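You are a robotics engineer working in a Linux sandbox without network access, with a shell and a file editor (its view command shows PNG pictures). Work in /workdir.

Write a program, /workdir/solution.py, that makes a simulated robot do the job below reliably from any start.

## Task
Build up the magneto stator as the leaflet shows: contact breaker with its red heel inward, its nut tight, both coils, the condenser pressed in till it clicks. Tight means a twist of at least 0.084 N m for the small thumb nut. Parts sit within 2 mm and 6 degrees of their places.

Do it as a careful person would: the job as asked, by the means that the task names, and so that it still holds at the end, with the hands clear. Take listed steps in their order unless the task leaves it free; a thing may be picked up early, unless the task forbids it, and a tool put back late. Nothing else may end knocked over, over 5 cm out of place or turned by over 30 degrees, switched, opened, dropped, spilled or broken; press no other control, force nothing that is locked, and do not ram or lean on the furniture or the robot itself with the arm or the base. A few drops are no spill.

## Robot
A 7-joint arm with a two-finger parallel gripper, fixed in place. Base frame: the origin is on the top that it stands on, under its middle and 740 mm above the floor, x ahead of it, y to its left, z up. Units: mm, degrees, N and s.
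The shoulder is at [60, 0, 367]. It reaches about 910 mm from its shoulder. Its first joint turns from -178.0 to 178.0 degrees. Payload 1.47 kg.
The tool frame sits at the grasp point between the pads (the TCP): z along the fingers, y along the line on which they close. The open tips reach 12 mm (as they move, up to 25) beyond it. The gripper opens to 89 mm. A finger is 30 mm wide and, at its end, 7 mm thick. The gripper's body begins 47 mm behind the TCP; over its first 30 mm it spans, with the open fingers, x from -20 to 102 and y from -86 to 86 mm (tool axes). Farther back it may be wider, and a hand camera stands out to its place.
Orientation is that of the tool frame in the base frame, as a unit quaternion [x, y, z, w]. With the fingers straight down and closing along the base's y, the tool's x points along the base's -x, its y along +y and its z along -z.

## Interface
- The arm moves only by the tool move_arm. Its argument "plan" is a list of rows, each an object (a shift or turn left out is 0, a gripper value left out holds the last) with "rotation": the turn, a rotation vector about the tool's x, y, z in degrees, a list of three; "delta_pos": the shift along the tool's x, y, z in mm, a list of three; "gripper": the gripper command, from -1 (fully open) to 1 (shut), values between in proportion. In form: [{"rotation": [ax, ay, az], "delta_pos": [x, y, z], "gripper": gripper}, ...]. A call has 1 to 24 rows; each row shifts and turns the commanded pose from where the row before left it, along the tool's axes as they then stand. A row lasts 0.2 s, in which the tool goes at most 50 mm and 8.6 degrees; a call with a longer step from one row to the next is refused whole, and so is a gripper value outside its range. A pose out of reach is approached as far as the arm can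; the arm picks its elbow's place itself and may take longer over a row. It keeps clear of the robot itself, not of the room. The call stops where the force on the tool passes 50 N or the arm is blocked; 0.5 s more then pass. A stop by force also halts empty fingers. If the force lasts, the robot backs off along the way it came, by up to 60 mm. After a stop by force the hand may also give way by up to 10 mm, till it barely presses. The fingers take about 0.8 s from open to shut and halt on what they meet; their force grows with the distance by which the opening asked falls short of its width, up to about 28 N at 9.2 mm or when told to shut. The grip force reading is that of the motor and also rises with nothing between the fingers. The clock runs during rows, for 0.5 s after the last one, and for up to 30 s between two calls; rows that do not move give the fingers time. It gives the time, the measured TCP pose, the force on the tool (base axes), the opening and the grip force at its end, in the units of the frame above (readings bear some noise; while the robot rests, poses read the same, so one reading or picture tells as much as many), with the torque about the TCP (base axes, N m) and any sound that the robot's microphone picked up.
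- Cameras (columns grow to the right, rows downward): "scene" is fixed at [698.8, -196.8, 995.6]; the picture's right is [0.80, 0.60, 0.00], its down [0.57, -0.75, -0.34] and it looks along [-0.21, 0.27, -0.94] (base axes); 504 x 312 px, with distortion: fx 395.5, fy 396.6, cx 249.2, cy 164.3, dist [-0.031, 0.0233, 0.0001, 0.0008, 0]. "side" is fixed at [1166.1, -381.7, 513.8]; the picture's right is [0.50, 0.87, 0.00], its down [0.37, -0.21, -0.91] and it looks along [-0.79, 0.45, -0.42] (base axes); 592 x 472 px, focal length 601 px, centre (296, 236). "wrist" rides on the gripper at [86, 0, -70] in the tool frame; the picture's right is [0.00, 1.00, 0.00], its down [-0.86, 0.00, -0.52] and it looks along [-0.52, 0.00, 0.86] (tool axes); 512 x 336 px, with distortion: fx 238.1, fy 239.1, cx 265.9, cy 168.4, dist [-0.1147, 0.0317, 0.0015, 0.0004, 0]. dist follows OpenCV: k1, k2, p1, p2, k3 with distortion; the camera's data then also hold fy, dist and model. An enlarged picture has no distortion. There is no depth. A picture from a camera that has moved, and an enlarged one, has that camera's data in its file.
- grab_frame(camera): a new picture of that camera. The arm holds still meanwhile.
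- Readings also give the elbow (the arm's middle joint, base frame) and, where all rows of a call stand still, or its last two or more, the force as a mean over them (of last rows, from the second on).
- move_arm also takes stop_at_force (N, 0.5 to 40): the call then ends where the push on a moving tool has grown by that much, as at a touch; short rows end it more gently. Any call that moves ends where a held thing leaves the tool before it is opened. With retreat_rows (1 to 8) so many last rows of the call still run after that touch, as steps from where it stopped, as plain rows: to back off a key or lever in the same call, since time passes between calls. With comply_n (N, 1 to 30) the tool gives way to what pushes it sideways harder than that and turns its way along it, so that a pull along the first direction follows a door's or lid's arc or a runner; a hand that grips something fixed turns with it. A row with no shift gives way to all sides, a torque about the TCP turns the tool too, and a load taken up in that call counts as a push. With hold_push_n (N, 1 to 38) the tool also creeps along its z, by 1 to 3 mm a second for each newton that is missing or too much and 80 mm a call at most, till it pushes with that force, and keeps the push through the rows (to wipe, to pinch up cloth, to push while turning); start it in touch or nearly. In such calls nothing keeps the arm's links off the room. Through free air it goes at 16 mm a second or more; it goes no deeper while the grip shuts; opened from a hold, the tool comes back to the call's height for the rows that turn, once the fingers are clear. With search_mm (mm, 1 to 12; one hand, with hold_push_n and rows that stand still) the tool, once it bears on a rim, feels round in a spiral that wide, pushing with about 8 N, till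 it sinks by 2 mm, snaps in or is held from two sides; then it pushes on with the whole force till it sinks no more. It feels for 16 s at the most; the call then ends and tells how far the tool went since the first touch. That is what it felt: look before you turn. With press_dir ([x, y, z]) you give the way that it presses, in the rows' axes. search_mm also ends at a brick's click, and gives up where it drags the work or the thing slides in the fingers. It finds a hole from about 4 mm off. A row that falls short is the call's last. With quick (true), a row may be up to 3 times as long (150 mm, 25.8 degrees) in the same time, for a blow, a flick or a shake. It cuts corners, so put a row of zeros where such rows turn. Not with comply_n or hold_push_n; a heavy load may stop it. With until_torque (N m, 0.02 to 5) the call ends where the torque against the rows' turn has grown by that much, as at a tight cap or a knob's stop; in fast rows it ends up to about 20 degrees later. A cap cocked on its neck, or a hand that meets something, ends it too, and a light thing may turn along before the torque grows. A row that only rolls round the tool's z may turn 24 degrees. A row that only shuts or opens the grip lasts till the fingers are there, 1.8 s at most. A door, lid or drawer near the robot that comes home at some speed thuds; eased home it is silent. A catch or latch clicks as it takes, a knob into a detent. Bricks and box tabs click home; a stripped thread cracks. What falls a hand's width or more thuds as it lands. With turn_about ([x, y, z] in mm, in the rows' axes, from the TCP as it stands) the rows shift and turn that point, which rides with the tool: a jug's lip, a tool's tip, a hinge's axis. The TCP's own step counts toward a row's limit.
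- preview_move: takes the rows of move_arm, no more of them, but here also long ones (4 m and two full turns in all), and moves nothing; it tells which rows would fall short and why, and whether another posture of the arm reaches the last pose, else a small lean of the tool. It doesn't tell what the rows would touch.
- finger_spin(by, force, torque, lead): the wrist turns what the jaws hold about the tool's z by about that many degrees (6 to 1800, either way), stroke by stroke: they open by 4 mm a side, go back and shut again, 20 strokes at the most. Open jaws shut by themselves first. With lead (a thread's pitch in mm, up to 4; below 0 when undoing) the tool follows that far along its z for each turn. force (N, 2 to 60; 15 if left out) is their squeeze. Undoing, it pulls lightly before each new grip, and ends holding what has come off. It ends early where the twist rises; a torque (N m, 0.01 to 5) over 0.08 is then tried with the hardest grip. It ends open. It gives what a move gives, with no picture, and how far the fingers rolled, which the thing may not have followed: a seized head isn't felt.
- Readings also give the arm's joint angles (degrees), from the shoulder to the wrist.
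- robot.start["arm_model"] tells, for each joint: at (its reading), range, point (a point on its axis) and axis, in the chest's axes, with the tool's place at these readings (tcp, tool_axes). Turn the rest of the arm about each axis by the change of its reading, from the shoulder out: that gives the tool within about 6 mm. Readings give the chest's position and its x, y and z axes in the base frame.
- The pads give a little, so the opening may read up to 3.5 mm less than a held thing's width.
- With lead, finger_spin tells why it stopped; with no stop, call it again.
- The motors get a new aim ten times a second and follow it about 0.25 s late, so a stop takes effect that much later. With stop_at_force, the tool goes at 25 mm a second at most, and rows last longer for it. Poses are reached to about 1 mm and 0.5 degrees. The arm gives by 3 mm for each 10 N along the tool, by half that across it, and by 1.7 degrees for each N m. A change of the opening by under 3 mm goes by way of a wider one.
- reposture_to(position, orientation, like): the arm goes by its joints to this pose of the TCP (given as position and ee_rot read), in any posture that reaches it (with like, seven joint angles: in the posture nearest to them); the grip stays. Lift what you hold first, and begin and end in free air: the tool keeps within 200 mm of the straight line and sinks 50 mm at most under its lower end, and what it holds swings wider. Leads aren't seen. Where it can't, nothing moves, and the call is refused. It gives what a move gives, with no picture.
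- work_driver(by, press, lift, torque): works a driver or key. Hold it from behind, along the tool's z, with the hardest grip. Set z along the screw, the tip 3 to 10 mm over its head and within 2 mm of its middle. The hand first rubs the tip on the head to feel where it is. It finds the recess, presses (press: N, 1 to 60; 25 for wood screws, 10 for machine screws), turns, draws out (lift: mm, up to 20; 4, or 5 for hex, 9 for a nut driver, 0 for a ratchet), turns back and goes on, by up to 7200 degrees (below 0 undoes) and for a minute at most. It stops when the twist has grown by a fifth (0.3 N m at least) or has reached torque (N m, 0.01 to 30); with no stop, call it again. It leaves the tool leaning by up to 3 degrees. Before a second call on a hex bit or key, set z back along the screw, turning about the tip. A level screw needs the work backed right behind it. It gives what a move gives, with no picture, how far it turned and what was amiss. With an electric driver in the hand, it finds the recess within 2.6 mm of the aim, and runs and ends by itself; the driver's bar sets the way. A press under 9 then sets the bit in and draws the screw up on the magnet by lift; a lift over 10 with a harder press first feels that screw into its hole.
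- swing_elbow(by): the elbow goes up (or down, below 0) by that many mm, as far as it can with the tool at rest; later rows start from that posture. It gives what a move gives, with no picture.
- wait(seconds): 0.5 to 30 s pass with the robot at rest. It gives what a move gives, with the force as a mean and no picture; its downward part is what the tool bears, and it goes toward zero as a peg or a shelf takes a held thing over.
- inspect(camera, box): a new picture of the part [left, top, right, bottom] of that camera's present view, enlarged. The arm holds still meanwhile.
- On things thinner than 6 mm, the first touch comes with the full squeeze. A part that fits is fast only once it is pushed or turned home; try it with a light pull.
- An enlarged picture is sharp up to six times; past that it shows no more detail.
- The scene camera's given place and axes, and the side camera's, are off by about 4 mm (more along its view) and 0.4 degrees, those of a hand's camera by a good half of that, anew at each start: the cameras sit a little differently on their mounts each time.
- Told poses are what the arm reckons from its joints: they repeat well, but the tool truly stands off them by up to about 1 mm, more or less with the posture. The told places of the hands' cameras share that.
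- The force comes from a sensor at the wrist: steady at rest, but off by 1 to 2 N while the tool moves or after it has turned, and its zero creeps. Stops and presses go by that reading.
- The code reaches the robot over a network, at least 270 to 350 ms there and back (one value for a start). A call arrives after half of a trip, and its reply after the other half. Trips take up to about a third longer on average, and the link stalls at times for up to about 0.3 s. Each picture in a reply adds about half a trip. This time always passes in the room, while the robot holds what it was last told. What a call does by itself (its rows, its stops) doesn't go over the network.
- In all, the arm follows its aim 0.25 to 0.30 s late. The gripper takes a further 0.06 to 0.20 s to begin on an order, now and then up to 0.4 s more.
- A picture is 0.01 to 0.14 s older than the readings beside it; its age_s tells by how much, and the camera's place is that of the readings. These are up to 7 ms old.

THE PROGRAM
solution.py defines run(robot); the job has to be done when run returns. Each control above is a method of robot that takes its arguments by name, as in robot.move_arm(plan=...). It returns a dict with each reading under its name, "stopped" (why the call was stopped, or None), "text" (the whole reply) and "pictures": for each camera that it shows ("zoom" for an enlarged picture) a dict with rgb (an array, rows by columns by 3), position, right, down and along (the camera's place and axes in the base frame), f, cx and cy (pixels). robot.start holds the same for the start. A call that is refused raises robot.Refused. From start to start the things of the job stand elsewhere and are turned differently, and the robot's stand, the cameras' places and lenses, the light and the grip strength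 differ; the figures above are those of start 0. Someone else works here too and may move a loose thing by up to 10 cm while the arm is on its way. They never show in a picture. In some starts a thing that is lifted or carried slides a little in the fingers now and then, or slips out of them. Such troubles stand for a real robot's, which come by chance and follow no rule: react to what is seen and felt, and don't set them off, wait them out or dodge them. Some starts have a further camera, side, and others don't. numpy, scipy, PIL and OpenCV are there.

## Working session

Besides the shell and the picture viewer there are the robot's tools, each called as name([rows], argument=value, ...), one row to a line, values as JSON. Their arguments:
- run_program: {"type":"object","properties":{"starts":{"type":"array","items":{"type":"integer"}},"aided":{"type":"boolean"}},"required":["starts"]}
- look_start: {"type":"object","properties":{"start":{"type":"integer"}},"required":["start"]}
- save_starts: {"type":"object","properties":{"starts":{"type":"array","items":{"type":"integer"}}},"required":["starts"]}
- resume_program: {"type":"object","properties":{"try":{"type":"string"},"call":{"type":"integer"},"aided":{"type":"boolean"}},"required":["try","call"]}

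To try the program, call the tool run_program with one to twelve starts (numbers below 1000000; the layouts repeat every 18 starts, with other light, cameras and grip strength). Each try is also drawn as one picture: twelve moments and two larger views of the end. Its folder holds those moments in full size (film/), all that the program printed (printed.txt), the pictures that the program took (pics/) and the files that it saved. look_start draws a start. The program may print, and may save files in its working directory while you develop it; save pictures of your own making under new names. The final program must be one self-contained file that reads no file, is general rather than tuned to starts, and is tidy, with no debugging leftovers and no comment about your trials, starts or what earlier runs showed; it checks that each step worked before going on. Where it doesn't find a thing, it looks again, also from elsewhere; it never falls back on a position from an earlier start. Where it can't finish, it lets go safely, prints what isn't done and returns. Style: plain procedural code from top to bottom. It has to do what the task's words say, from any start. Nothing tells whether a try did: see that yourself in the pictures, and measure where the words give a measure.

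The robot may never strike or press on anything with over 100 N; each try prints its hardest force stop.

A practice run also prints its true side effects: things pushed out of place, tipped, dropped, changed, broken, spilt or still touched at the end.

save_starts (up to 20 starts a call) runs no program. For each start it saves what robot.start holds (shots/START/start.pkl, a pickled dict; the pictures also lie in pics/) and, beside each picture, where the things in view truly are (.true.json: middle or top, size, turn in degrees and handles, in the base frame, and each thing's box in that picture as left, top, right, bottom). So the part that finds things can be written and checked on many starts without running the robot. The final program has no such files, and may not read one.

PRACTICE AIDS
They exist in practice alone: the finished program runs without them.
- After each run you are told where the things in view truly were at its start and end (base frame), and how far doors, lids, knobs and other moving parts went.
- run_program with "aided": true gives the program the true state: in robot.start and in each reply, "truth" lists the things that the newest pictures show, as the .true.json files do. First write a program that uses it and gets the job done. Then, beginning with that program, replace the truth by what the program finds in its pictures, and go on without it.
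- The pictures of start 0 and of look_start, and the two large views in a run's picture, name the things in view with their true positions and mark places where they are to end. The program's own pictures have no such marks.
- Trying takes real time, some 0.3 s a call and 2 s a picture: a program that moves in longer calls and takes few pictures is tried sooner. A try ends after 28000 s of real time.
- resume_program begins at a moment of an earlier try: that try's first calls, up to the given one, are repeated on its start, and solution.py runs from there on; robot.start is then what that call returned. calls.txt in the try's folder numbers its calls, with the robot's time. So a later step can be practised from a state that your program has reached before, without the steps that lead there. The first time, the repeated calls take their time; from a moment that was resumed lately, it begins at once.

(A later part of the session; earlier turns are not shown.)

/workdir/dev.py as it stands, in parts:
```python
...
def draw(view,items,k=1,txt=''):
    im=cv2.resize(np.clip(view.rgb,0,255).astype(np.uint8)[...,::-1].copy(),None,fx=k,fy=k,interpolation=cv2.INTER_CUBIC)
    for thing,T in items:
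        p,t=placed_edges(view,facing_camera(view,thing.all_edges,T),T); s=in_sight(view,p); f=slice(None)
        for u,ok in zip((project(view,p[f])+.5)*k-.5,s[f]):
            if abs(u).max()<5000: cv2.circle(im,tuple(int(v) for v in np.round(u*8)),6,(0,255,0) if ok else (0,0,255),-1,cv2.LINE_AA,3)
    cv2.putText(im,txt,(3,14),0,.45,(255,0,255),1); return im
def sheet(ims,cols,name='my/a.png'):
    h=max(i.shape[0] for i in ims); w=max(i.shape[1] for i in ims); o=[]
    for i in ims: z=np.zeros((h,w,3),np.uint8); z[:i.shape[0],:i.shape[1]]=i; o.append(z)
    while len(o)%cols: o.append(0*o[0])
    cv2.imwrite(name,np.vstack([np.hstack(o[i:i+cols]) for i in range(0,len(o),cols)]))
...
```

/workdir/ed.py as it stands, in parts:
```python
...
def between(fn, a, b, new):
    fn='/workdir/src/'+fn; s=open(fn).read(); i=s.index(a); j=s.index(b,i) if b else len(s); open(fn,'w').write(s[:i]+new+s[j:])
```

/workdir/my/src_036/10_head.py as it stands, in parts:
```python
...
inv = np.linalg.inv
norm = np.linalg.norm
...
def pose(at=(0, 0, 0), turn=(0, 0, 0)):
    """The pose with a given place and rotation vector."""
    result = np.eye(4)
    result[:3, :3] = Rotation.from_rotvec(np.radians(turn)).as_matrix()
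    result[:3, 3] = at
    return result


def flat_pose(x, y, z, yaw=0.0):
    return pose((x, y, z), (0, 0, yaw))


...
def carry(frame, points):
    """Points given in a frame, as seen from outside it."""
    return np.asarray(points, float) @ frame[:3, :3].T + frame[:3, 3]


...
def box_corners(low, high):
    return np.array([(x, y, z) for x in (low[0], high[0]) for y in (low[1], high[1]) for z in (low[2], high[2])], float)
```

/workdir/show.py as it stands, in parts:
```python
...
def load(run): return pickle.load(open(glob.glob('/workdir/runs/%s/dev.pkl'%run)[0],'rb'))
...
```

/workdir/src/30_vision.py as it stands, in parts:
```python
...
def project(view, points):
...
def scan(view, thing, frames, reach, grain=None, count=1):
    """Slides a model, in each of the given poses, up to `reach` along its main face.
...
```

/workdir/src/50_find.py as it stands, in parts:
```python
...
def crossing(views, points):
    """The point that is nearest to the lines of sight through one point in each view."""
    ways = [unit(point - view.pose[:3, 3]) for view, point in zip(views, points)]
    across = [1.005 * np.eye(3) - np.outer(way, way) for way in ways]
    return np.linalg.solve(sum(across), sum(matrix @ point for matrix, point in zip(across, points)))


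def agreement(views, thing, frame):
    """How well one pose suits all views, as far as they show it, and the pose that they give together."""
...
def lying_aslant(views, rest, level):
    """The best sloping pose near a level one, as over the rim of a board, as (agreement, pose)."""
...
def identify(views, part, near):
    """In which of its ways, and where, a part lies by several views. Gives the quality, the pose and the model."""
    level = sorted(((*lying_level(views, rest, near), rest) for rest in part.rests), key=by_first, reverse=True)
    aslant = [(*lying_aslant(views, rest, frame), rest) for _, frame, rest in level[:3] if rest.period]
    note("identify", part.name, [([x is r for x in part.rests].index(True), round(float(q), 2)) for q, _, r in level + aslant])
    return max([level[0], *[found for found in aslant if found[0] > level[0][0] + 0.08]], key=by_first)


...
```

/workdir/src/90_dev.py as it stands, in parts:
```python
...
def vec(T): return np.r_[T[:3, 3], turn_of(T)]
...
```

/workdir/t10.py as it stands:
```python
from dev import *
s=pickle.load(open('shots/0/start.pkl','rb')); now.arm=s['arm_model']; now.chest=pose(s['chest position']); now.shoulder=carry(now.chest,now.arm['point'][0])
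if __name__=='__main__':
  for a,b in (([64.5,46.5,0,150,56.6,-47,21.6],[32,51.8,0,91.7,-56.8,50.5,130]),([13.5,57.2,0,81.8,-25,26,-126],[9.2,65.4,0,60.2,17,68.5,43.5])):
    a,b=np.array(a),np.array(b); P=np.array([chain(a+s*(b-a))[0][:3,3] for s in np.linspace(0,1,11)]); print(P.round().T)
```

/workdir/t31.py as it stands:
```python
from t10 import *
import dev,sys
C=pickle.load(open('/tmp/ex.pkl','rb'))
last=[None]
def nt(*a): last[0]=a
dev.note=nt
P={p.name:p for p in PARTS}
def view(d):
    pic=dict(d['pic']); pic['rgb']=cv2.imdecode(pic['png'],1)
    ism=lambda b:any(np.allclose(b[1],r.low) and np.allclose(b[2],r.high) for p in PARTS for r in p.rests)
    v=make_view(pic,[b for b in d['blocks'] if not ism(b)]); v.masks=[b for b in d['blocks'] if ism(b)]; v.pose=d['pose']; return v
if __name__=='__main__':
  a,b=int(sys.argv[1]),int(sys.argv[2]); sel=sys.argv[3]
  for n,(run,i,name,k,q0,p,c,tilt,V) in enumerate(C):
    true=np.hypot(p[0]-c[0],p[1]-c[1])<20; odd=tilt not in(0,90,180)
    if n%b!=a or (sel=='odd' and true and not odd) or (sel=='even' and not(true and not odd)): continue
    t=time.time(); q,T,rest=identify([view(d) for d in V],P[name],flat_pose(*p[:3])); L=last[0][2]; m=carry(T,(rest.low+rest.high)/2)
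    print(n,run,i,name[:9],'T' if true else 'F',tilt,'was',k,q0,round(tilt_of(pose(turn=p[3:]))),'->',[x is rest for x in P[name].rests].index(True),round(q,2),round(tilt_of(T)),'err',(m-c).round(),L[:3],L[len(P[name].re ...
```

```bash
cd /workdir && sed -i "s/pic\['rgb'\]=cv2.imdecode(pic\['png'\],1)/pic['rgb']=pic['rgb'] if 'rgb' in pic else cv2.imdecode(pic['png'],1)/" t31.py && (python3 t31.py 0 2 odd > /tmp/o0.txt & python3 t31.py 1 2 odd > /tmp/o1.txt; wait); sort -n /tmp/o0.txt /tmp/o1.txt
```

```text
3 021_start0 80 condenser F 90 was 1 0.48 0 -> 1 0.54 0 err [ 85. -12.   0.] [(1, 0.54), (0, 0.24), (1, 0.55)] [(1, 0.55)] 6
10 021_start4 55 thumb nut F 0 was 1 0.41 0 -> 1 0.42 0 err [ 73. -47.   2.] [(1, 0.42), (2, 0.32), (0, 0.3)] [(1, 0.48), (2, 0.34)] 13
13 024_start0 26 contact b T 32 was 0 0.76 28 -> 0 0.85 32 err [-1.  0.  1.] [(0, 0.51), (1, 0.45), (3, 0.37)] [(0, 0.85), (1, 0.49), (3, 0.42)] 22
17 024_start0 87 condenser T 66 was 1 0.27 0 -> 1 0.72 28 err [-1.  1.  1.] [(1, 0.46), (0, 0.44), (1, 0.72)] [(1, 0.72)] 7
18 024_start0 97 condenser F 66 was 0 0.17 0 -> 1 0.24 0 err [102.  88. -35.] [(1, 0.24), (0, 0.18), (1, 0.26)] [(1, 0.26)] 7
19 024_start0 105 condenser F 66 was 0 0.46 0 -> 0 0.46 0 err [ 13. -21. -19.] [(0, 0.46), (1, 0.37), (1, 0.37)] [(1, 0.37)] 7
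20 024_start0 137 condenser F 66 was 1 0.19 0 -> 1 0.32 0 err [ 57. 246. -15.] [(1, 0.32), (0, 0.24), (1, 0.38)] [(1, 0.38)] 7
21 024_start0 166 condenser F 66 was 1 0.24 0 -> 1 0.24 0 err [136. 112. -35.] [(1, 0.24), (0, 0.19), (1, 0.3)] [(1, 0.3)] 7
22 024_start0 187 condenser F 66 was 1 0.45 0 -> 1 0.36 0 err [129. 251. -15.] [(1, 0.36), (0, 0.26), (1, 0.35)] [(1, 0.35)] 7
23 024_start0 337 condenser F 66 was 1 0.22 0 -> 1 0.31 0 err [  4.  66. -15.] [(1, 0.31), (0, 0.23), (1, 0.34)] [(1, 0.34)] 7
24 024_start0 423 condenser T 66 was 1 0.69 24 -> 1 0.48 32 err [ 13. -18. -10.] [(1, 0.35), (0, 0.31), (1, 0.48)] [(1, 0.48)] 7
27 024_start0 463 ignition  T 178 was 0 0.85 0 -> 0 0.85 0 err [-1. -0. -1.] [(0, 0.85), (2, 0.52), (1, 0.48)] [(0, 0.85), (2, 0.51), (1, 0.48)] 14
39 024_start10 181 ignition  T 41 was 2 0.51 0 -> 2 0.53 0 err [ 8. -2.  1.] [(2, 0.53), (0, 0.52), (1, 0.43)] [(2, 0.55), (0, 0.52), (1, 0.47)] 14
40 024_start10 235 ignition  T 40 was 2 0.53 0 -> 0 0.53 0 err [-2.  1. -2.] [(0, 0.53), (2, 0.52), (1, 0.43)] [(0, 0.53), (2, 0.55), (1, 0.45)] 14
50 024_start15 101 condenser T 105 was 1 0.65 15 -> 1 0.65 15 err [-0.  1. -1.] [(1, 0.54), (0, 0.28), (1, 0.65)] [(1, 0.65)] 7
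112 032_start2 94 thumb nut F 90 was 1 0.66 0 -> 1 0.35 0 err [-103. -296.   20.] [(1, 0.35), (2, 0.33), (0, 0.33)] [(1, 0.28), (2, 0.34)] 17
118 032_start2 169 ignition  T 2 was 0 0.88 0 -> 0 0.88 0 err [-1.  0. -1.] [(0, 0.88), (2, 0.56), (1, 0.51)] [(0, 0.88), (2, 0.54), (1, 0.52)] 15
159 033_start16 175 lighting  T 20 was 0 0.69 16 -> 0 0.63 27 err [ 2. -0. -4.] [(0, 0.52), (2, 0.44), (1, 0.42)] [(0, 0.63), (2, 0.49), (1, 0.49)] 15
160 033_start2 24 contact b T 141 was 1 0.57 0 -> 1 0.59 0 err [-3. -0. -2.] [(1, 0.59), (0, 0.43), (3, 0.42)] [(1, 0.61), (0, 0.45), (3, 0.47)] 23
189 034_start14 133 thumb nut F 90 was 1 0.66 0 -> 1 0.64 0 err [-541.   68.   27.] [(1, 0.64), (0, 0.45), (2, 0.34)] [(1, 0.44), (2, 0.37)] 21
190 034_start14 146 thumb nut F 90 was 2 0.53 0 -> 1 0.53 14 err [-533.   67.   22.] [(1, 0.44), (0, 0.4), (2, 0.36)] [(1, 0.53), (2, 0.34)] 21
191 034_start14 258 thumb nut F 90 was 1 0.52 0 -> 1 0.46 0 err [-533.   67.   20.] [(1, 0.46), (0, 0.45), (2, 0.39)] [(1, 0.44), (2, 0.42)] 21
241 036_start12 128 ignition  T 14 was 0 0.79 18 -> 0 0.8 17 err [ 0.  0. -2.] [(0, 0.57), (2, 0.47), (1, 0.46)] [(0, 0.8), (2, 0.53), (1, 0.48)] 15
242 036_start12 150 lighting  T 168 was 0 0.7 8 -> 0 0.81 10 err [-1.  1.  1.] [(0, 0.55), (2, 0.47), (1, 0.45)] [(0, 0.81), (2, 0.54), (1, 0.47)] 15
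249 036_start17 130 condenser T 110 was 1 0.55 23 -> 1 0.44 16 err [ -3.  13. -16.] [(1, 0.35), (0, 0.3), (1, 0.44)] [(1, 0.44)] 8
252 036_start17 173 ignition  T 15 was 0 0.54 0 -> 0 0.78 16 err [ 0. -0.  1.] [(0, 0.54), (2, 0.42), (1, 0.39)] [(0, 0.78), (2, 0.51), (1, 0.45)] 15
254 036_start5 36 contact b F 90 was 6 0.55 0 -> 2 0.34 0 err [-166.   58.   19.] [(2, 0.34), (5, 0.34), (4, 0.34)] [(2, 0.35), (5, 0.35), (4, 0.37)] 23
255 036_start5 49 contact b F 90 was 5 0.53 0 -> 5 0.52 0 err [-197.  -77.    7.] [(5, 0.52), (6, 0.45), (4, 0.37)] [(5, 0.55), (6, 0.54), (4, 0.38)] 35
256 036_start5 57 contact b F 90 was 5 0.46 0 -> 5 0.55 32 err [-175.  -86.   17.] [(5, 0.46), (6, 0.41), (3, 0.36)] [(5, 0.55), (6, 0.46), (3, 0.39)] 32
257 036_start5 78 contact b F 90 was 5 0.47 0 -> 5 0.49 0 err [-176.  -88.   17.] [(5, 0.49), (6, 0.39), (3, 0.37)] [(5, 0.5), (6, 0.42), (3, 0.37)] 34
258 036_start5 108 contact b F 90 was 5 0.49 0 -> 5 0.55 0 err [-200.  -87.   -1.] [(5, 0.55), (6, 0.46), (4, 0.4)] [(5, 0.54), (6, 0.56), (4, 0.4)] 35
259 036_start5 159 contact b F 90 was 6 0.44 0 -> 6 0.53 35 err [235. -53.  10.] [(6, 0.44), (5, 0.42), (3, 0.27)] [(6, 0.53), (5, 0.47), (3, 0.37)] 24
260 036_start5 177 contact b F 90 was 6 0.4 0 -> 6 0.44 0 err [224. -38.  13.] [(6, 0.44), (5, 0.42), (0, 0.32)] [(6, 0.45), (5, 0.46), (0, 0.35)] 24
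262 036_start5 213 contact b T 33 was 0 0.68 24 -> 0 0.9 34 err [ 1. -0. -0.] [(0, 0.54), (6, 0.47), (5, 0.4)] [(0, 0.9), (6, 0.52), (5, 0.46)] 24
264 036_start5 244 thumb nut F 90 was 1 0.61 0 -> 1 0.61 0 err [17. 41.  6.] [(1, 0.61), (0, 0.42), (2, 0.39)] [(1, 0.58), (2, 0.44)] 17
282 036_start9 142 ignition  T 97 was 2 0.47 0 -> 1 0.62 23 err [ 2. -0. -2.] [(2, 0.43), (1, 0.43), (0, 0.39)] [(2, 0.53), (1, 0.62), (0, 0.41)] 15
```

```bash
cd /workdir && cat > t32.py <<'E'
from t31 import *
ims=[]
for n in map(int,sys.argv[1:]):
    run,i,name,k,q0,p,c,tilt,V=C[n]; V=[view(d) for d in V]
    q,T,rest=identify(V,P[name],flat_pose(*p[:3])); print(n,round(q,2),vec(T),p,c,tilt)
    for v in V:
        im=draw(v,[(rest,T)],1,str(n))
        for F,lo,hi in v.masks:
            Q=carry(F,box_corners(lo,hi))
            if (((Q-v.pose[:3,3])@v.pose[:3,2])>10).all(): cv2.polylines(im,[cv2.convexHull(project(v,Q).clip(-3000,3000).astype(np.int32))],True,(255,255,0),1)
        ims.append(im)
sheet(ims,3)
E
python3 t32.py 24 249 39 189
```

```text
24 0.48 [ 512.22  -17.76   27.36   41.39    9.82 -144.67] [489.93, -2.5, 38.9, -34.17, -3.84, -155.94] [494.0, -2.0, 44.0] 66
249 0.44 [463.58 109.72  18.99 -12.83  12.48 100.31] [464.86, 104.69, 36.17, 12.84, 20.78, -77.05] [466.0, 100.0, 43.0] 110
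39 0.53 [398.86 151.53  -0.14   0.     0.   162.96] [395.82, 152.09, -0.17, 0.0, 0.0, 160.99] [391.0, 154.0, 12.0] 41
189 0.64 [726.19 359.31  26.95   0.     0.   -49.45] [725.25, 355.79, 30.96, 0.0, 0.0, -49.0] [1267.0, 291.0, 6.0] 90
```

View /workdir/my/a.png

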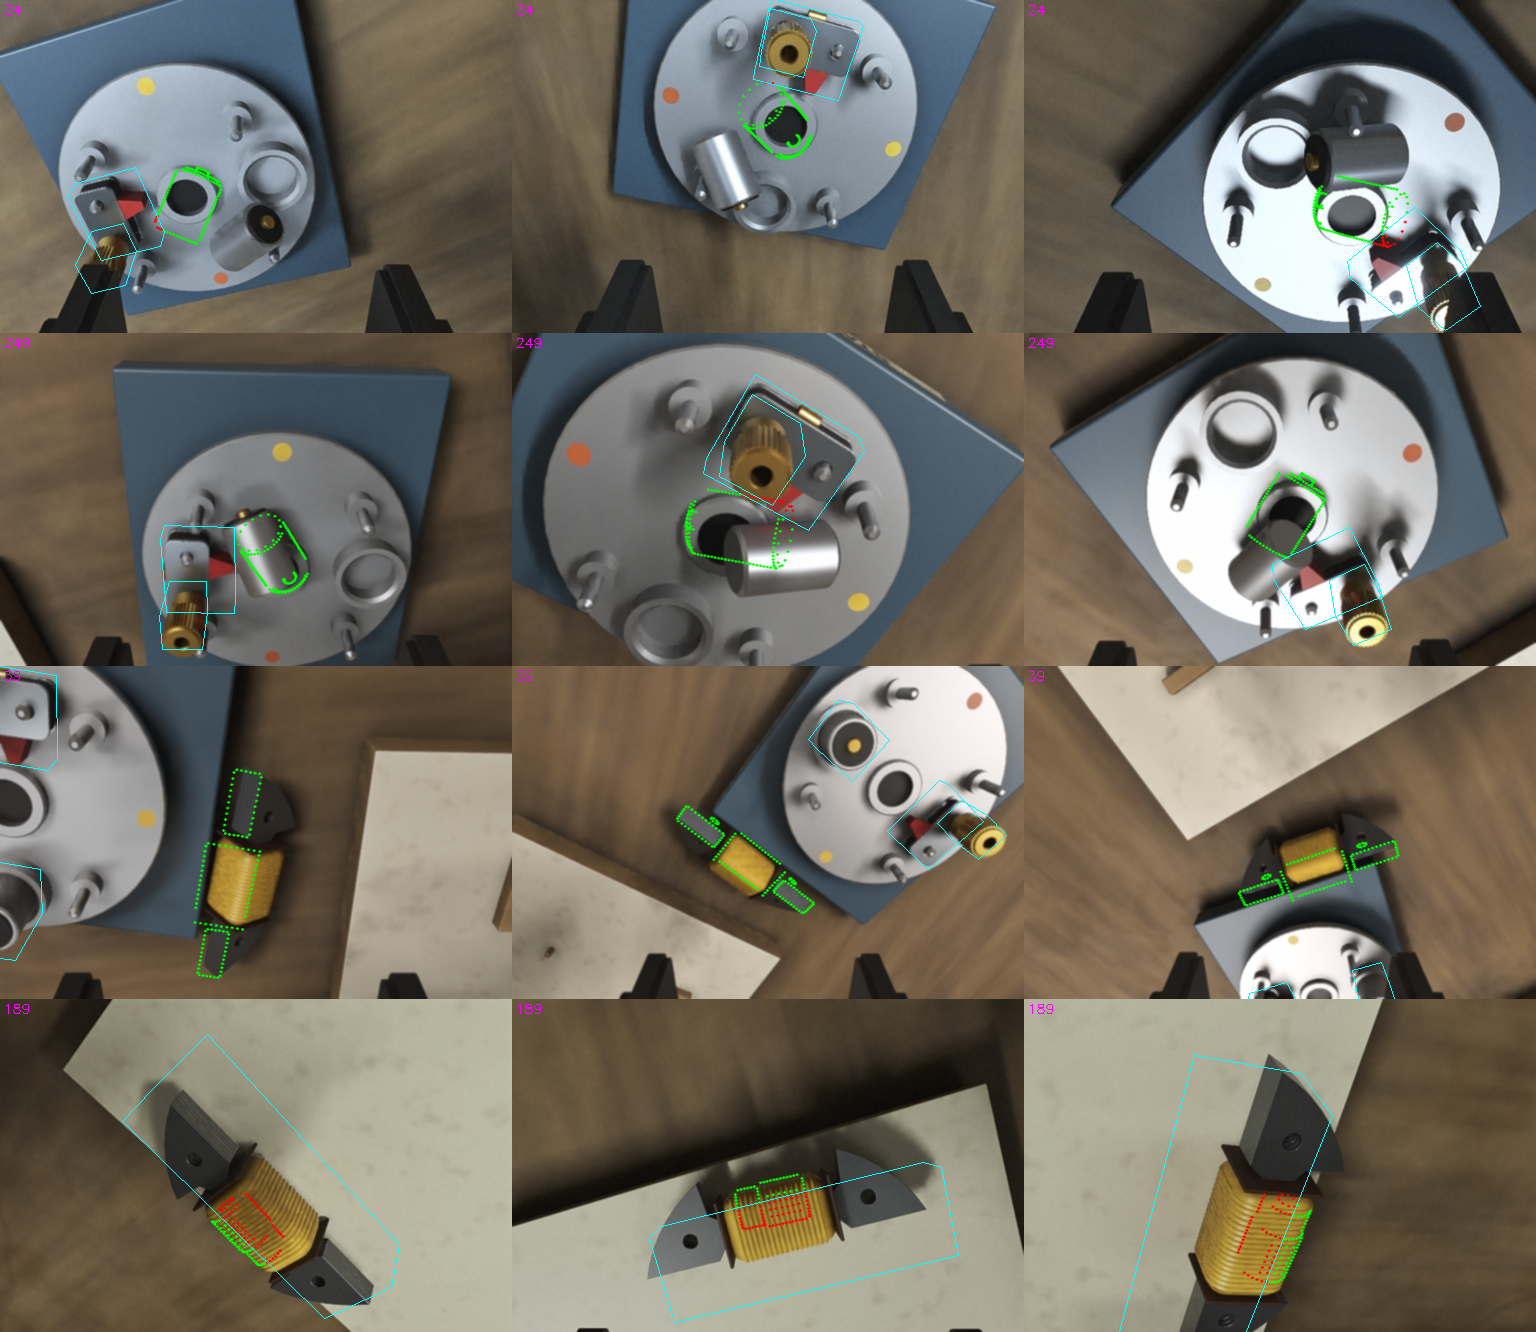

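```bash
cd /workdir && python3 - <<'E'
from ed import *
between('50_find.py','def lying_aslant(','def identify(','''def lying_aslant(views, rest, level):
    """The best sloping pose near a level one, as over the rim of a board, as (agreement, pose)."""
    pivot, best = flat_pose(0, 0, rest.top), (0.0, level)
    for slopes in (range(-36, 37, 12), (-6, 0, 6), (-3, 0, 3)):
        for start in [best[1] @ pivot @ pose(turn=(*slope, 0)) for slope in product(slopes, slopes) if norm(slope) < 40]:
            seen = [(*scan(view, rest, [start @ inv(pivot)], 9)[0], view) for view in views]
            _, frames, clearest = zip(*sorted(seen, key=by_first, reverse=True)[:2])
            start[:3, 3] = crossing(clearest, [(frame @ pivot)[:3, 3] for frame in frames])
            best = max(best, agreement(views, rest, start @ inv(pivot)), key=by_first)
    return best


''')
E
(python3 t31.py 0 2 odd > /tmp/o0.txt & python3 t31.py 1 2 odd > /tmp/o1.txt; wait); sort -n /tmp/o0.txt /tmp/o1.txt
```

```text
3 021_start0 80 condenser F 90 was 1 0.48 0 -> 1 0.54 0 err [ 85. -12.   0.] [(1, 0.54), (0, 0.24), (1, 0.54)] [(1, 0.54)] 10
10 021_start4 55 thumb nut F 0 was 1 0.41 0 -> 1 0.42 0 err [ 73. -47.   2.] [(1, 0.42), (2, 0.32), (0, 0.3)] [(1, 0.5), (2, 0.34)] 26
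13 024_start0 26 contact b T 32 was 0 0.76 28 -> 0 0.86 32 err [-1.  0.  1.] [(0, 0.51), (1, 0.45), (3, 0.37)] [(0, 0.86), (1, 0.5), (3, 0.45)] 33
17 024_start0 87 condenser T 66 was 1 0.27 0 -> 1 0.73 34 err [-1.  1.  1.] [(1, 0.46), (0, 0.44), (1, 0.73)] [(1, 0.73)] 12
18 024_start0 97 condenser F 66 was 0 0.17 0 -> 1 0.24 0 err [102.  88. -35.] [(1, 0.24), (0, 0.18), (1, 0.26)] [(1, 0.26)] 11
19 024_start0 105 condenser F 66 was 0 0.46 0 -> 0 0.46 0 err [ 13. -21. -19.] [(0, 0.46), (1, 0.37), (1, 0.41)] [(1, 0.41)] 13
20 024_start0 137 condenser F 66 was 1 0.19 0 -> 1 0.32 0 err [ 57. 246. -15.] [(1, 0.32), (0, 0.24), (1, 0.4)] [(1, 0.4)] 11
21 024_start0 166 condenser F 66 was 1 0.24 0 -> 1 0.24 0 err [136. 112. -35.] [(1, 0.24), (0, 0.19), (1, 0.3)] [(1, 0.3)] 11
22 024_start0 187 condenser F 66 was 1 0.45 0 -> 1 0.36 0 err [129. 251. -15.] [(1, 0.36), (0, 0.26), (1, 0.36)] [(1, 0.36)] 11
23 024_start0 337 condenser F 66 was 1 0.22 0 -> 1 0.31 0 err [  4.  66. -15.] [(1, 0.31), (0, 0.23), (1, 0.35)] [(1, 0.35)] 11
24 024_start0 423 condenser T 66 was 1 0.69 24 -> 1 0.48 25 err [ 14. -19. -12.] [(1, 0.35), (0, 0.31), (1, 0.48)] [(1, 0.48)] 11
27 024_start0 463 ignition  T 178 was 0 0.85 0 -> 0 0.85 0 err [-1. -0. -1.] [(0, 0.85), (2, 0.52), (1, 0.48)] [(0, 0.85), (2, 0.5), (1, 0.5)] 23
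39 024_start10 181 ignition  T 41 was 2 0.51 0 -> 2 0.78 46 err [-1.  1.  0.] [(2, 0.53), (0, 0.52), (1, 0.43)] [(2, 0.78), (0, 0.75), (1, 0.51)] 23
40 024_start10 235 ignition  T 40 was 2 0.53 0 -> 2 0.78 47 err [-0.  1.  0.] [(0, 0.53), (2, 0.52), (1, 0.43)] [(0, 0.76), (2, 0.78), (1, 0.46)] 24
50 024_start15 101 condenser T 105 was 1 0.65 15 -> 1 0.66 23 err [-0.  1. -0.] [(1, 0.54), (0, 0.28), (1, 0.66)] [(1, 0.66)] 11
112 032_start2 94 thumb nut F 90 was 1 0.66 0 -> 1 0.59 36 err [-110. -295.   34.] [(1, 0.35), (2, 0.33), (0, 0.33)] [(1, 0.59), (2, 0.41)] 32
118 032_start2 169 ignition  T 2 was 0 0.88 0 -> 0 0.88 0 err [-1.  0. -1.] [(0, 0.88), (2, 0.56), (1, 0.51)] [(0, 0.88), (2, 0.56), (1, 0.56)] 24
159 033_start16 175 lighting  T 20 was 0 0.69 16 -> 0 0.81 21 err [ 1. -1. -1.] [(0, 0.52), (2, 0.44), (1, 0.42)] [(0, 0.81), (2, 0.51), (1, 0.51)] 24
160 033_start2 24 contact b T 141 was 1 0.57 0 -> 1 0.84 37 err [-0. -0. -1.] [(1, 0.59), (0, 0.43), (3, 0.42)] [(1, 0.84), (0, 0.46), (3, 0.48)] 38
189 034_start14 133 thumb nut F 90 was 1 0.66 0 -> 1 0.64 0 err [-541.   68.   27.] [(1, 0.64), (0, 0.45), (2, 0.34)] [(1, 0.5), (2, 0.47)] 45
190 034_start14 146 thumb nut F 90 was 2 0.53 0 -> 1 0.57 24 err [-537.   65.   28.] [(1, 0.44), (0, 0.4), (2, 0.36)] [(1, 0.57), (2, 0.42)] 45
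191 034_start14 258 thumb nut F 90 was 1 0.52 0 -> 1 0.63 36 err [-539.   65.   28.] [(1, 0.46), (0, 0.45), (2, 0.39)] [(1, 0.63), (2, 0.41)] 46
241 036_start12 128 ignition  T 14 was 0 0.79 18 -> 0 0.87 12 err [-0.  1. -1.] [(0, 0.57), (2, 0.47), (1, 0.46)] [(0, 0.87), (2, 0.54), (1, 0.49)] 23
242 036_start12 150 lighting  T 168 was 0 0.7 8 -> 0 0.83 12 err [-1.  1.  1.] [(0, 0.55), (2, 0.47), (1, 0.45)] [(0, 0.83), (2, 0.54), (1, 0.49)] 23
249 036_start17 130 condenser T 110 was 1 0.55 23 -> 1 0.47 30 err [-4.  2. -3.] [(1, 0.35), (0, 0.3), (1, 0.47)] [(1, 0.47)] 11
252 036_start17 173 ignition  T 15 was 0 0.54 0 -> 0 0.78 15 err [ 0. -0. -0.] [(0, 0.54), (2, 0.42), (1, 0.39)] [(0, 0.78), (2, 0.51), (1, 0.51)] 23
254 036_start5 36 contact b F 90 was 6 0.55 0 -> 2 0.34 0 err [-166.   58.   19.] [(2, 0.34), (5, 0.34), (4, 0.34)] [(2, 0.27), (5, 0.3), (4, 0.36)] 35bash: 12129 Killed                     python3 t31.py 1 2 odd > /tmp/o1.txt
bash: 12128 Killed                     python3 t31.py 0 2 odd > /tmp/o0.txt
```

```bash
cd /workdir && free -m && (ps aux --sort=-rss | head -5 | cut -c1-150) && diff -r my/src_036 src | head -150
```

```text
               total        used        free      shared  buff/cache   available
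Mem:            3984         275        3786          13          92        3709
Swap:              0           0           0
USER       PID %CPU %MEM    VSZ   RSS TTY      STAT START   TIME COMMAND
root         1  0.3  0.3  66344 14488 ?        S<Ll Dec22   4:04 /process_api --firecracker-init --addr 0.0.0.0:2024 --max-ws-buffer-size 32768 --bloc
agent    12266  0.0  0.1   7112  4232 ?        R    17:11   0:00 ps aux --sort=-rss
agent      445  0.0  0.0   6064  3576 ?        Ss   Dec22   0:00 bash /dev/fd/3
diff -r my/src_036/30_vision.py src/30_vision.py
5c5,8
<     """A picture with its camera. Blocks are boxes (pose, low, high) that hide what is behind them."""
---
>     """A picture with its camera.
> 
>     Blocks are boxes (pose, low, high) that hide what is behind them. Masks also hide what is in front of them.
>     """
10c13
<                            pose=camera, blocks=list(blocks), dist=picture.get("dist"),
---
>                            pose=camera, blocks=list(blocks), masks=[], dist=picture.get("dist"),
25c28
<     """Which points are within the picture and not behind a block."""
---
>     """Which points are within the picture and not hidden."""
28c31
<     for frame, low, high in view.blocks:
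---
>     for (frame, low, high), depth in [*product(view.blocks, [1]), *product(view.masks, [np.inf])]:
33c36
<         seen &= ~((enter < leave) & (enter < 1) & (leave > 0))
---
>         seen &= ~((enter < leave) & (enter < depth) & (leave > 0))
diff -r my/src_036/50_find.py src/50_find.py
40c40
<     view.blocks += [(place, other.low, other.high) for other, place in known_parts()]
---
>     view.masks = [(place, other.low, other.high) for other, place in known_parts()]
184a185,210
> def lying_level(views, rest, near):
>     """The best level pose of a thing by several views, as (agreement, pose)."""
>     pivot = flat_pose(0, 0, rest.top)
>     seen = [(*max((match(view, rest, turned(flat_pose(*near[:2, 3], level), rest), 28, LYING)
>                    for level in (TABLE, BOARD_TOP + 5)), key=by_first), view) for view in views]
>     _, frames, clearest = zip(*sorted(seen, key=by_first, reverse=True)[:2])
>     x, y, z = crossing(clearest, [(frame @ pivot)[:3, 3] for frame in frames]) - pivot[:3, 3]
>     starts = [flat_pose(x, y, np.clip(levelled(z), 0, 60), yaw_of(frame)) for frame in frames]
>     starts += [on_level(clearest[0], rest, frames[0], level) for level in (TABLE, BOARD_TOP)]
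>     quality, frame = max((agreement(views, rest, frame) for start in starts for frame in turned(start, rest, (0, 180))),
>                          key=by_first)
>     return quality, flat_pose(*frame[:3, 3], yaw_of(frame))
> 
> 
> def lying_aslant(views, rest, level):
>     """The best sloping pose near a level one, as over the rim of a board, as (agreement, pose)."""
>     pivot, best = flat_pose(0, 0, rest.top), (0.0, level)
>     for slopes in (range(-36, 37, 12), (-6, 0, 6), (-3, 0, 3)):
>         for start in [best[1] @ pivot @ pose(turn=(*slope, 0)) for slope in product(slopes, slopes) if norm(slope) < 40]:
>             seen = [(*scan(view, rest, [start @ inv(pivot)], 9)[0], view) for view in views]
>             _, frames, clearest = zip(*sorted(seen, key=by_first, reverse=True)[:2])
>             start[:3, 3] = crossing(clearest, [(frame @ pivot)[:3, 3] for frame in frames])
>             best = max(best, agreement(views, rest, start @ inv(pivot)), key=by_first)
>     return best
> 
> 
186,204c212,216
<     """In which of its ways, and where, a part lies by several views. Gives the quality, the model and the pose."""
<     found = []
<     for rest in part.rests:
<         pivot = flat_pose(0, 0, rest.top)
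<         seen = [(*max((match(view, rest, turned(flat_pose(*near[:2, 3], level), rest), 28, LYING)
<                        for level in (TABLE, BOARD_TOP + 5)), key=by_first), view) for view in views]
<         _, frames, clearest = zip(*sorted(seen, key=by_first, reverse=True)[:2])
<         x, y, z = crossing(clearest, [(frame @ pivot)[:3, 3] for frame in frames]) - pivot[:3, 3]
<         starts = [flat_pose(x, y, np.clip(levelled(z), 0, 60), yaw_of(frame)) for frame in frames]
<         starts += [on_level(clearest[0], rest, frames[0], level) for level in (TABLE, BOARD_TOP)]
<         for start in starts:
<             found += [(*agreement(views, rest, frame), rest) for frame in turned(start, rest, (0, 180))]
<     quality, frame, rest = max(found, key=by_first)
<     note("identify", part.name, [([x is r for x in part.rests].index(True), round(float(q), 2)) for q, _, r in found])
<     frame, pivot = flat_pose(*frame[:3, 3], yaw_of(frame)), flat_pose(0, 0, rest.top)
<     for roll, pitch in product((0, -12, 12), (0, -8, 8, -16, 16, -24, 24)) if rest.period else ():
<         found.append((*agreement(views, rest, frame @ pivot @ pose(turn=(roll, pitch, 0)) @ inv(pivot)), rest))
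<     tilted, leaning, _ = max(found, key=by_first)
<     return (tilted, rest, leaning) if tilted > quality + 0.08 else (quality, rest, frame)
---
>     """In which of its ways, and where, a part lies by several views. Gives the quality, the pose and the model."""
>     level = sorted(((*lying_level(views, rest, near), rest) for rest in part.rests), key=by_first, reverse=True)
>     aslant = [(*lying_aslant(views, rest, frame), rest) for _, frame, rest in level[:3] if rest.period]
>     note("identify", part.name, [([x is r for x in part.rests].index(True), round(float(q), 2)) for q, _, r in level + aslant])
>     return max([level[0], *[found for found in aslant if found[0] > level[0][0] + 0.08]], key=by_first)
215c227
<     quality, rest, frame = identify(views, part, near)
---
>     quality, frame, rest = identify(views, part, near)
diff -r my/src_036/90_dev.py src/90_dev.py
18c18
<     if _last[0] is not None: _views[-1]['pose'] = _last[0].pose
---
>     if _last[0] is not None: _views[-1].update(pose=_last[0].pose, masks=_last[0].masks)
```

```bash
cd /workdir && python3 - <<'E'
import pickle,numpy as np
C=pickle.load(open('/tmp/ex.pkl','rb'))
import collections
d=collections.defaultdict(list)
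for run,i,name,k,q0,p,c,tilt,V in C:
    if run[:3]>='032': d[name[:9],k,bool(np.hypot(p[0]-c[0],p[1]-c[1])<20)].append(q0)
for k in sorted(d): print(k,sorted(d[k]))
# split per case so that tests need little memory
import os; os.makedirs('/tmp/ex',exist_ok=True)
for n,c in enumerate(C): pickle.dump(c,open('/tmp/ex/%d.pkl'%n,'wb'))
pickle.dump([c[:-1] for c in C],open('/tmp/ex/index.pkl','wb'))
E
rm /tmp/ex.pkl; df -h /tmp | tail -1
```

```text
('condenser', 0, True) [0.74, 0.76, 0.77, 0.77, 0.78, 0.79, 0.79, 0.79, 0.79, 0.8, 0.81, 0.82, 0.82, 0.82, 0.82, 0.83, 0.85, 0.85, 0.86]
('condenser', 1, True) [0.55, 0.61, 0.64, 0.64, 0.64, 0.65, 0.65, 0.65, 0.67, 0.68, 0.69, 0.7, 0.71, 0.71, 0.71, 0.72, 0.72, 0.72]
('contact b', 0, True) [0.68, 0.8, 0.81, 0.81, 0.83, 0.83, 0.84, 0.85, 0.87, 0.87, 0.87, 0.88, 0.88, 0.88, 0.88, 0.89, 0.9, 0.91, 0.91, 0.92]
('contact b', 1, True) [0.57, 0.81, 0.83, 0.84, 0.85, 0.88, 0.89, 0.91, 0.93]
('contact b', 2, True) [0.62, 0.63]
('contact b', 4, True) [0.6, 0.65, 0.65, 0.65, 0.66, 0.66, 0.67, 0.67, 0.68, 0.69, 0.69]
('contact b', 5, False) [0.46, 0.47, 0.49, 0.53]
('contact b', 6, False) [0.4, 0.44, 0.55]
('contact b', 6, True) [0.61]
('ignition ', 0, True) [0.54, 0.78, 0.79, 0.79, 0.8, 0.81, 0.82, 0.82, 0.83, 0.83, 0.83, 0.83, 0.84, 0.85, 0.85, 0.86, 0.87, 0.87, 0.87, 0.88, 0.88]
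('ignition ', 1, True) [0.69, 0.71, 0.72]
('ignition ', 2, True) [0.47]
('lighting ', 0, True) [0.69, 0.7, 0.79, 0.79, 0.8, 0.81, 0.82, 0.83, 0.84, 0.86, 0.86, 0.86, 0.87, 0.87, 0.88, 0.88]
('lighting ', 2, True) [0.44]
('thumb nut', 0, True) [0.7, 0.71, 0.72, 0.72, 0.74, 0.75, 0.75, 0.76, 0.76, 0.76, 0.77, 0.77, 0.77, 0.78, 0.78, 0.78, 0.78, 0.79, 0.79, 0.8, 0.8, 0.8, 0.8, 0.82, 0.82, 0.82, 0.82]
('thumb nut', 1, False) [0.52, 0.61, 0.66, 0.66]
('thumb nut', 1, True) [0.62, 0.65, 0.69, 0.71, 0.72, 0.72, 0.72, 0.72, 0.73, 0.74, 0.74, 0.74, 0.74, 0.74, 0.74, 0.74, 0.75, 0.75, 0.76, 0.76, 0.77, 0.77, 0.77, 0.77, 0.78, 0.78, 0.78, 0.78, 0.78, 0.78, 0.79, 0.79, 0.79, 0.79, 0.8, 0.8, 0.8, 0.8, 0.8, 0.8, 0.81, 0.81, 0.81, 0.81, 0.82, 0.82]
('thumb nut', 2, False) [0.53]
('thumb nut', 2, True) [0.78, 0.78, 0.79, 0.81, 0.82, 0.84]
/dev/vda        252G   11G   71G  13% /
```

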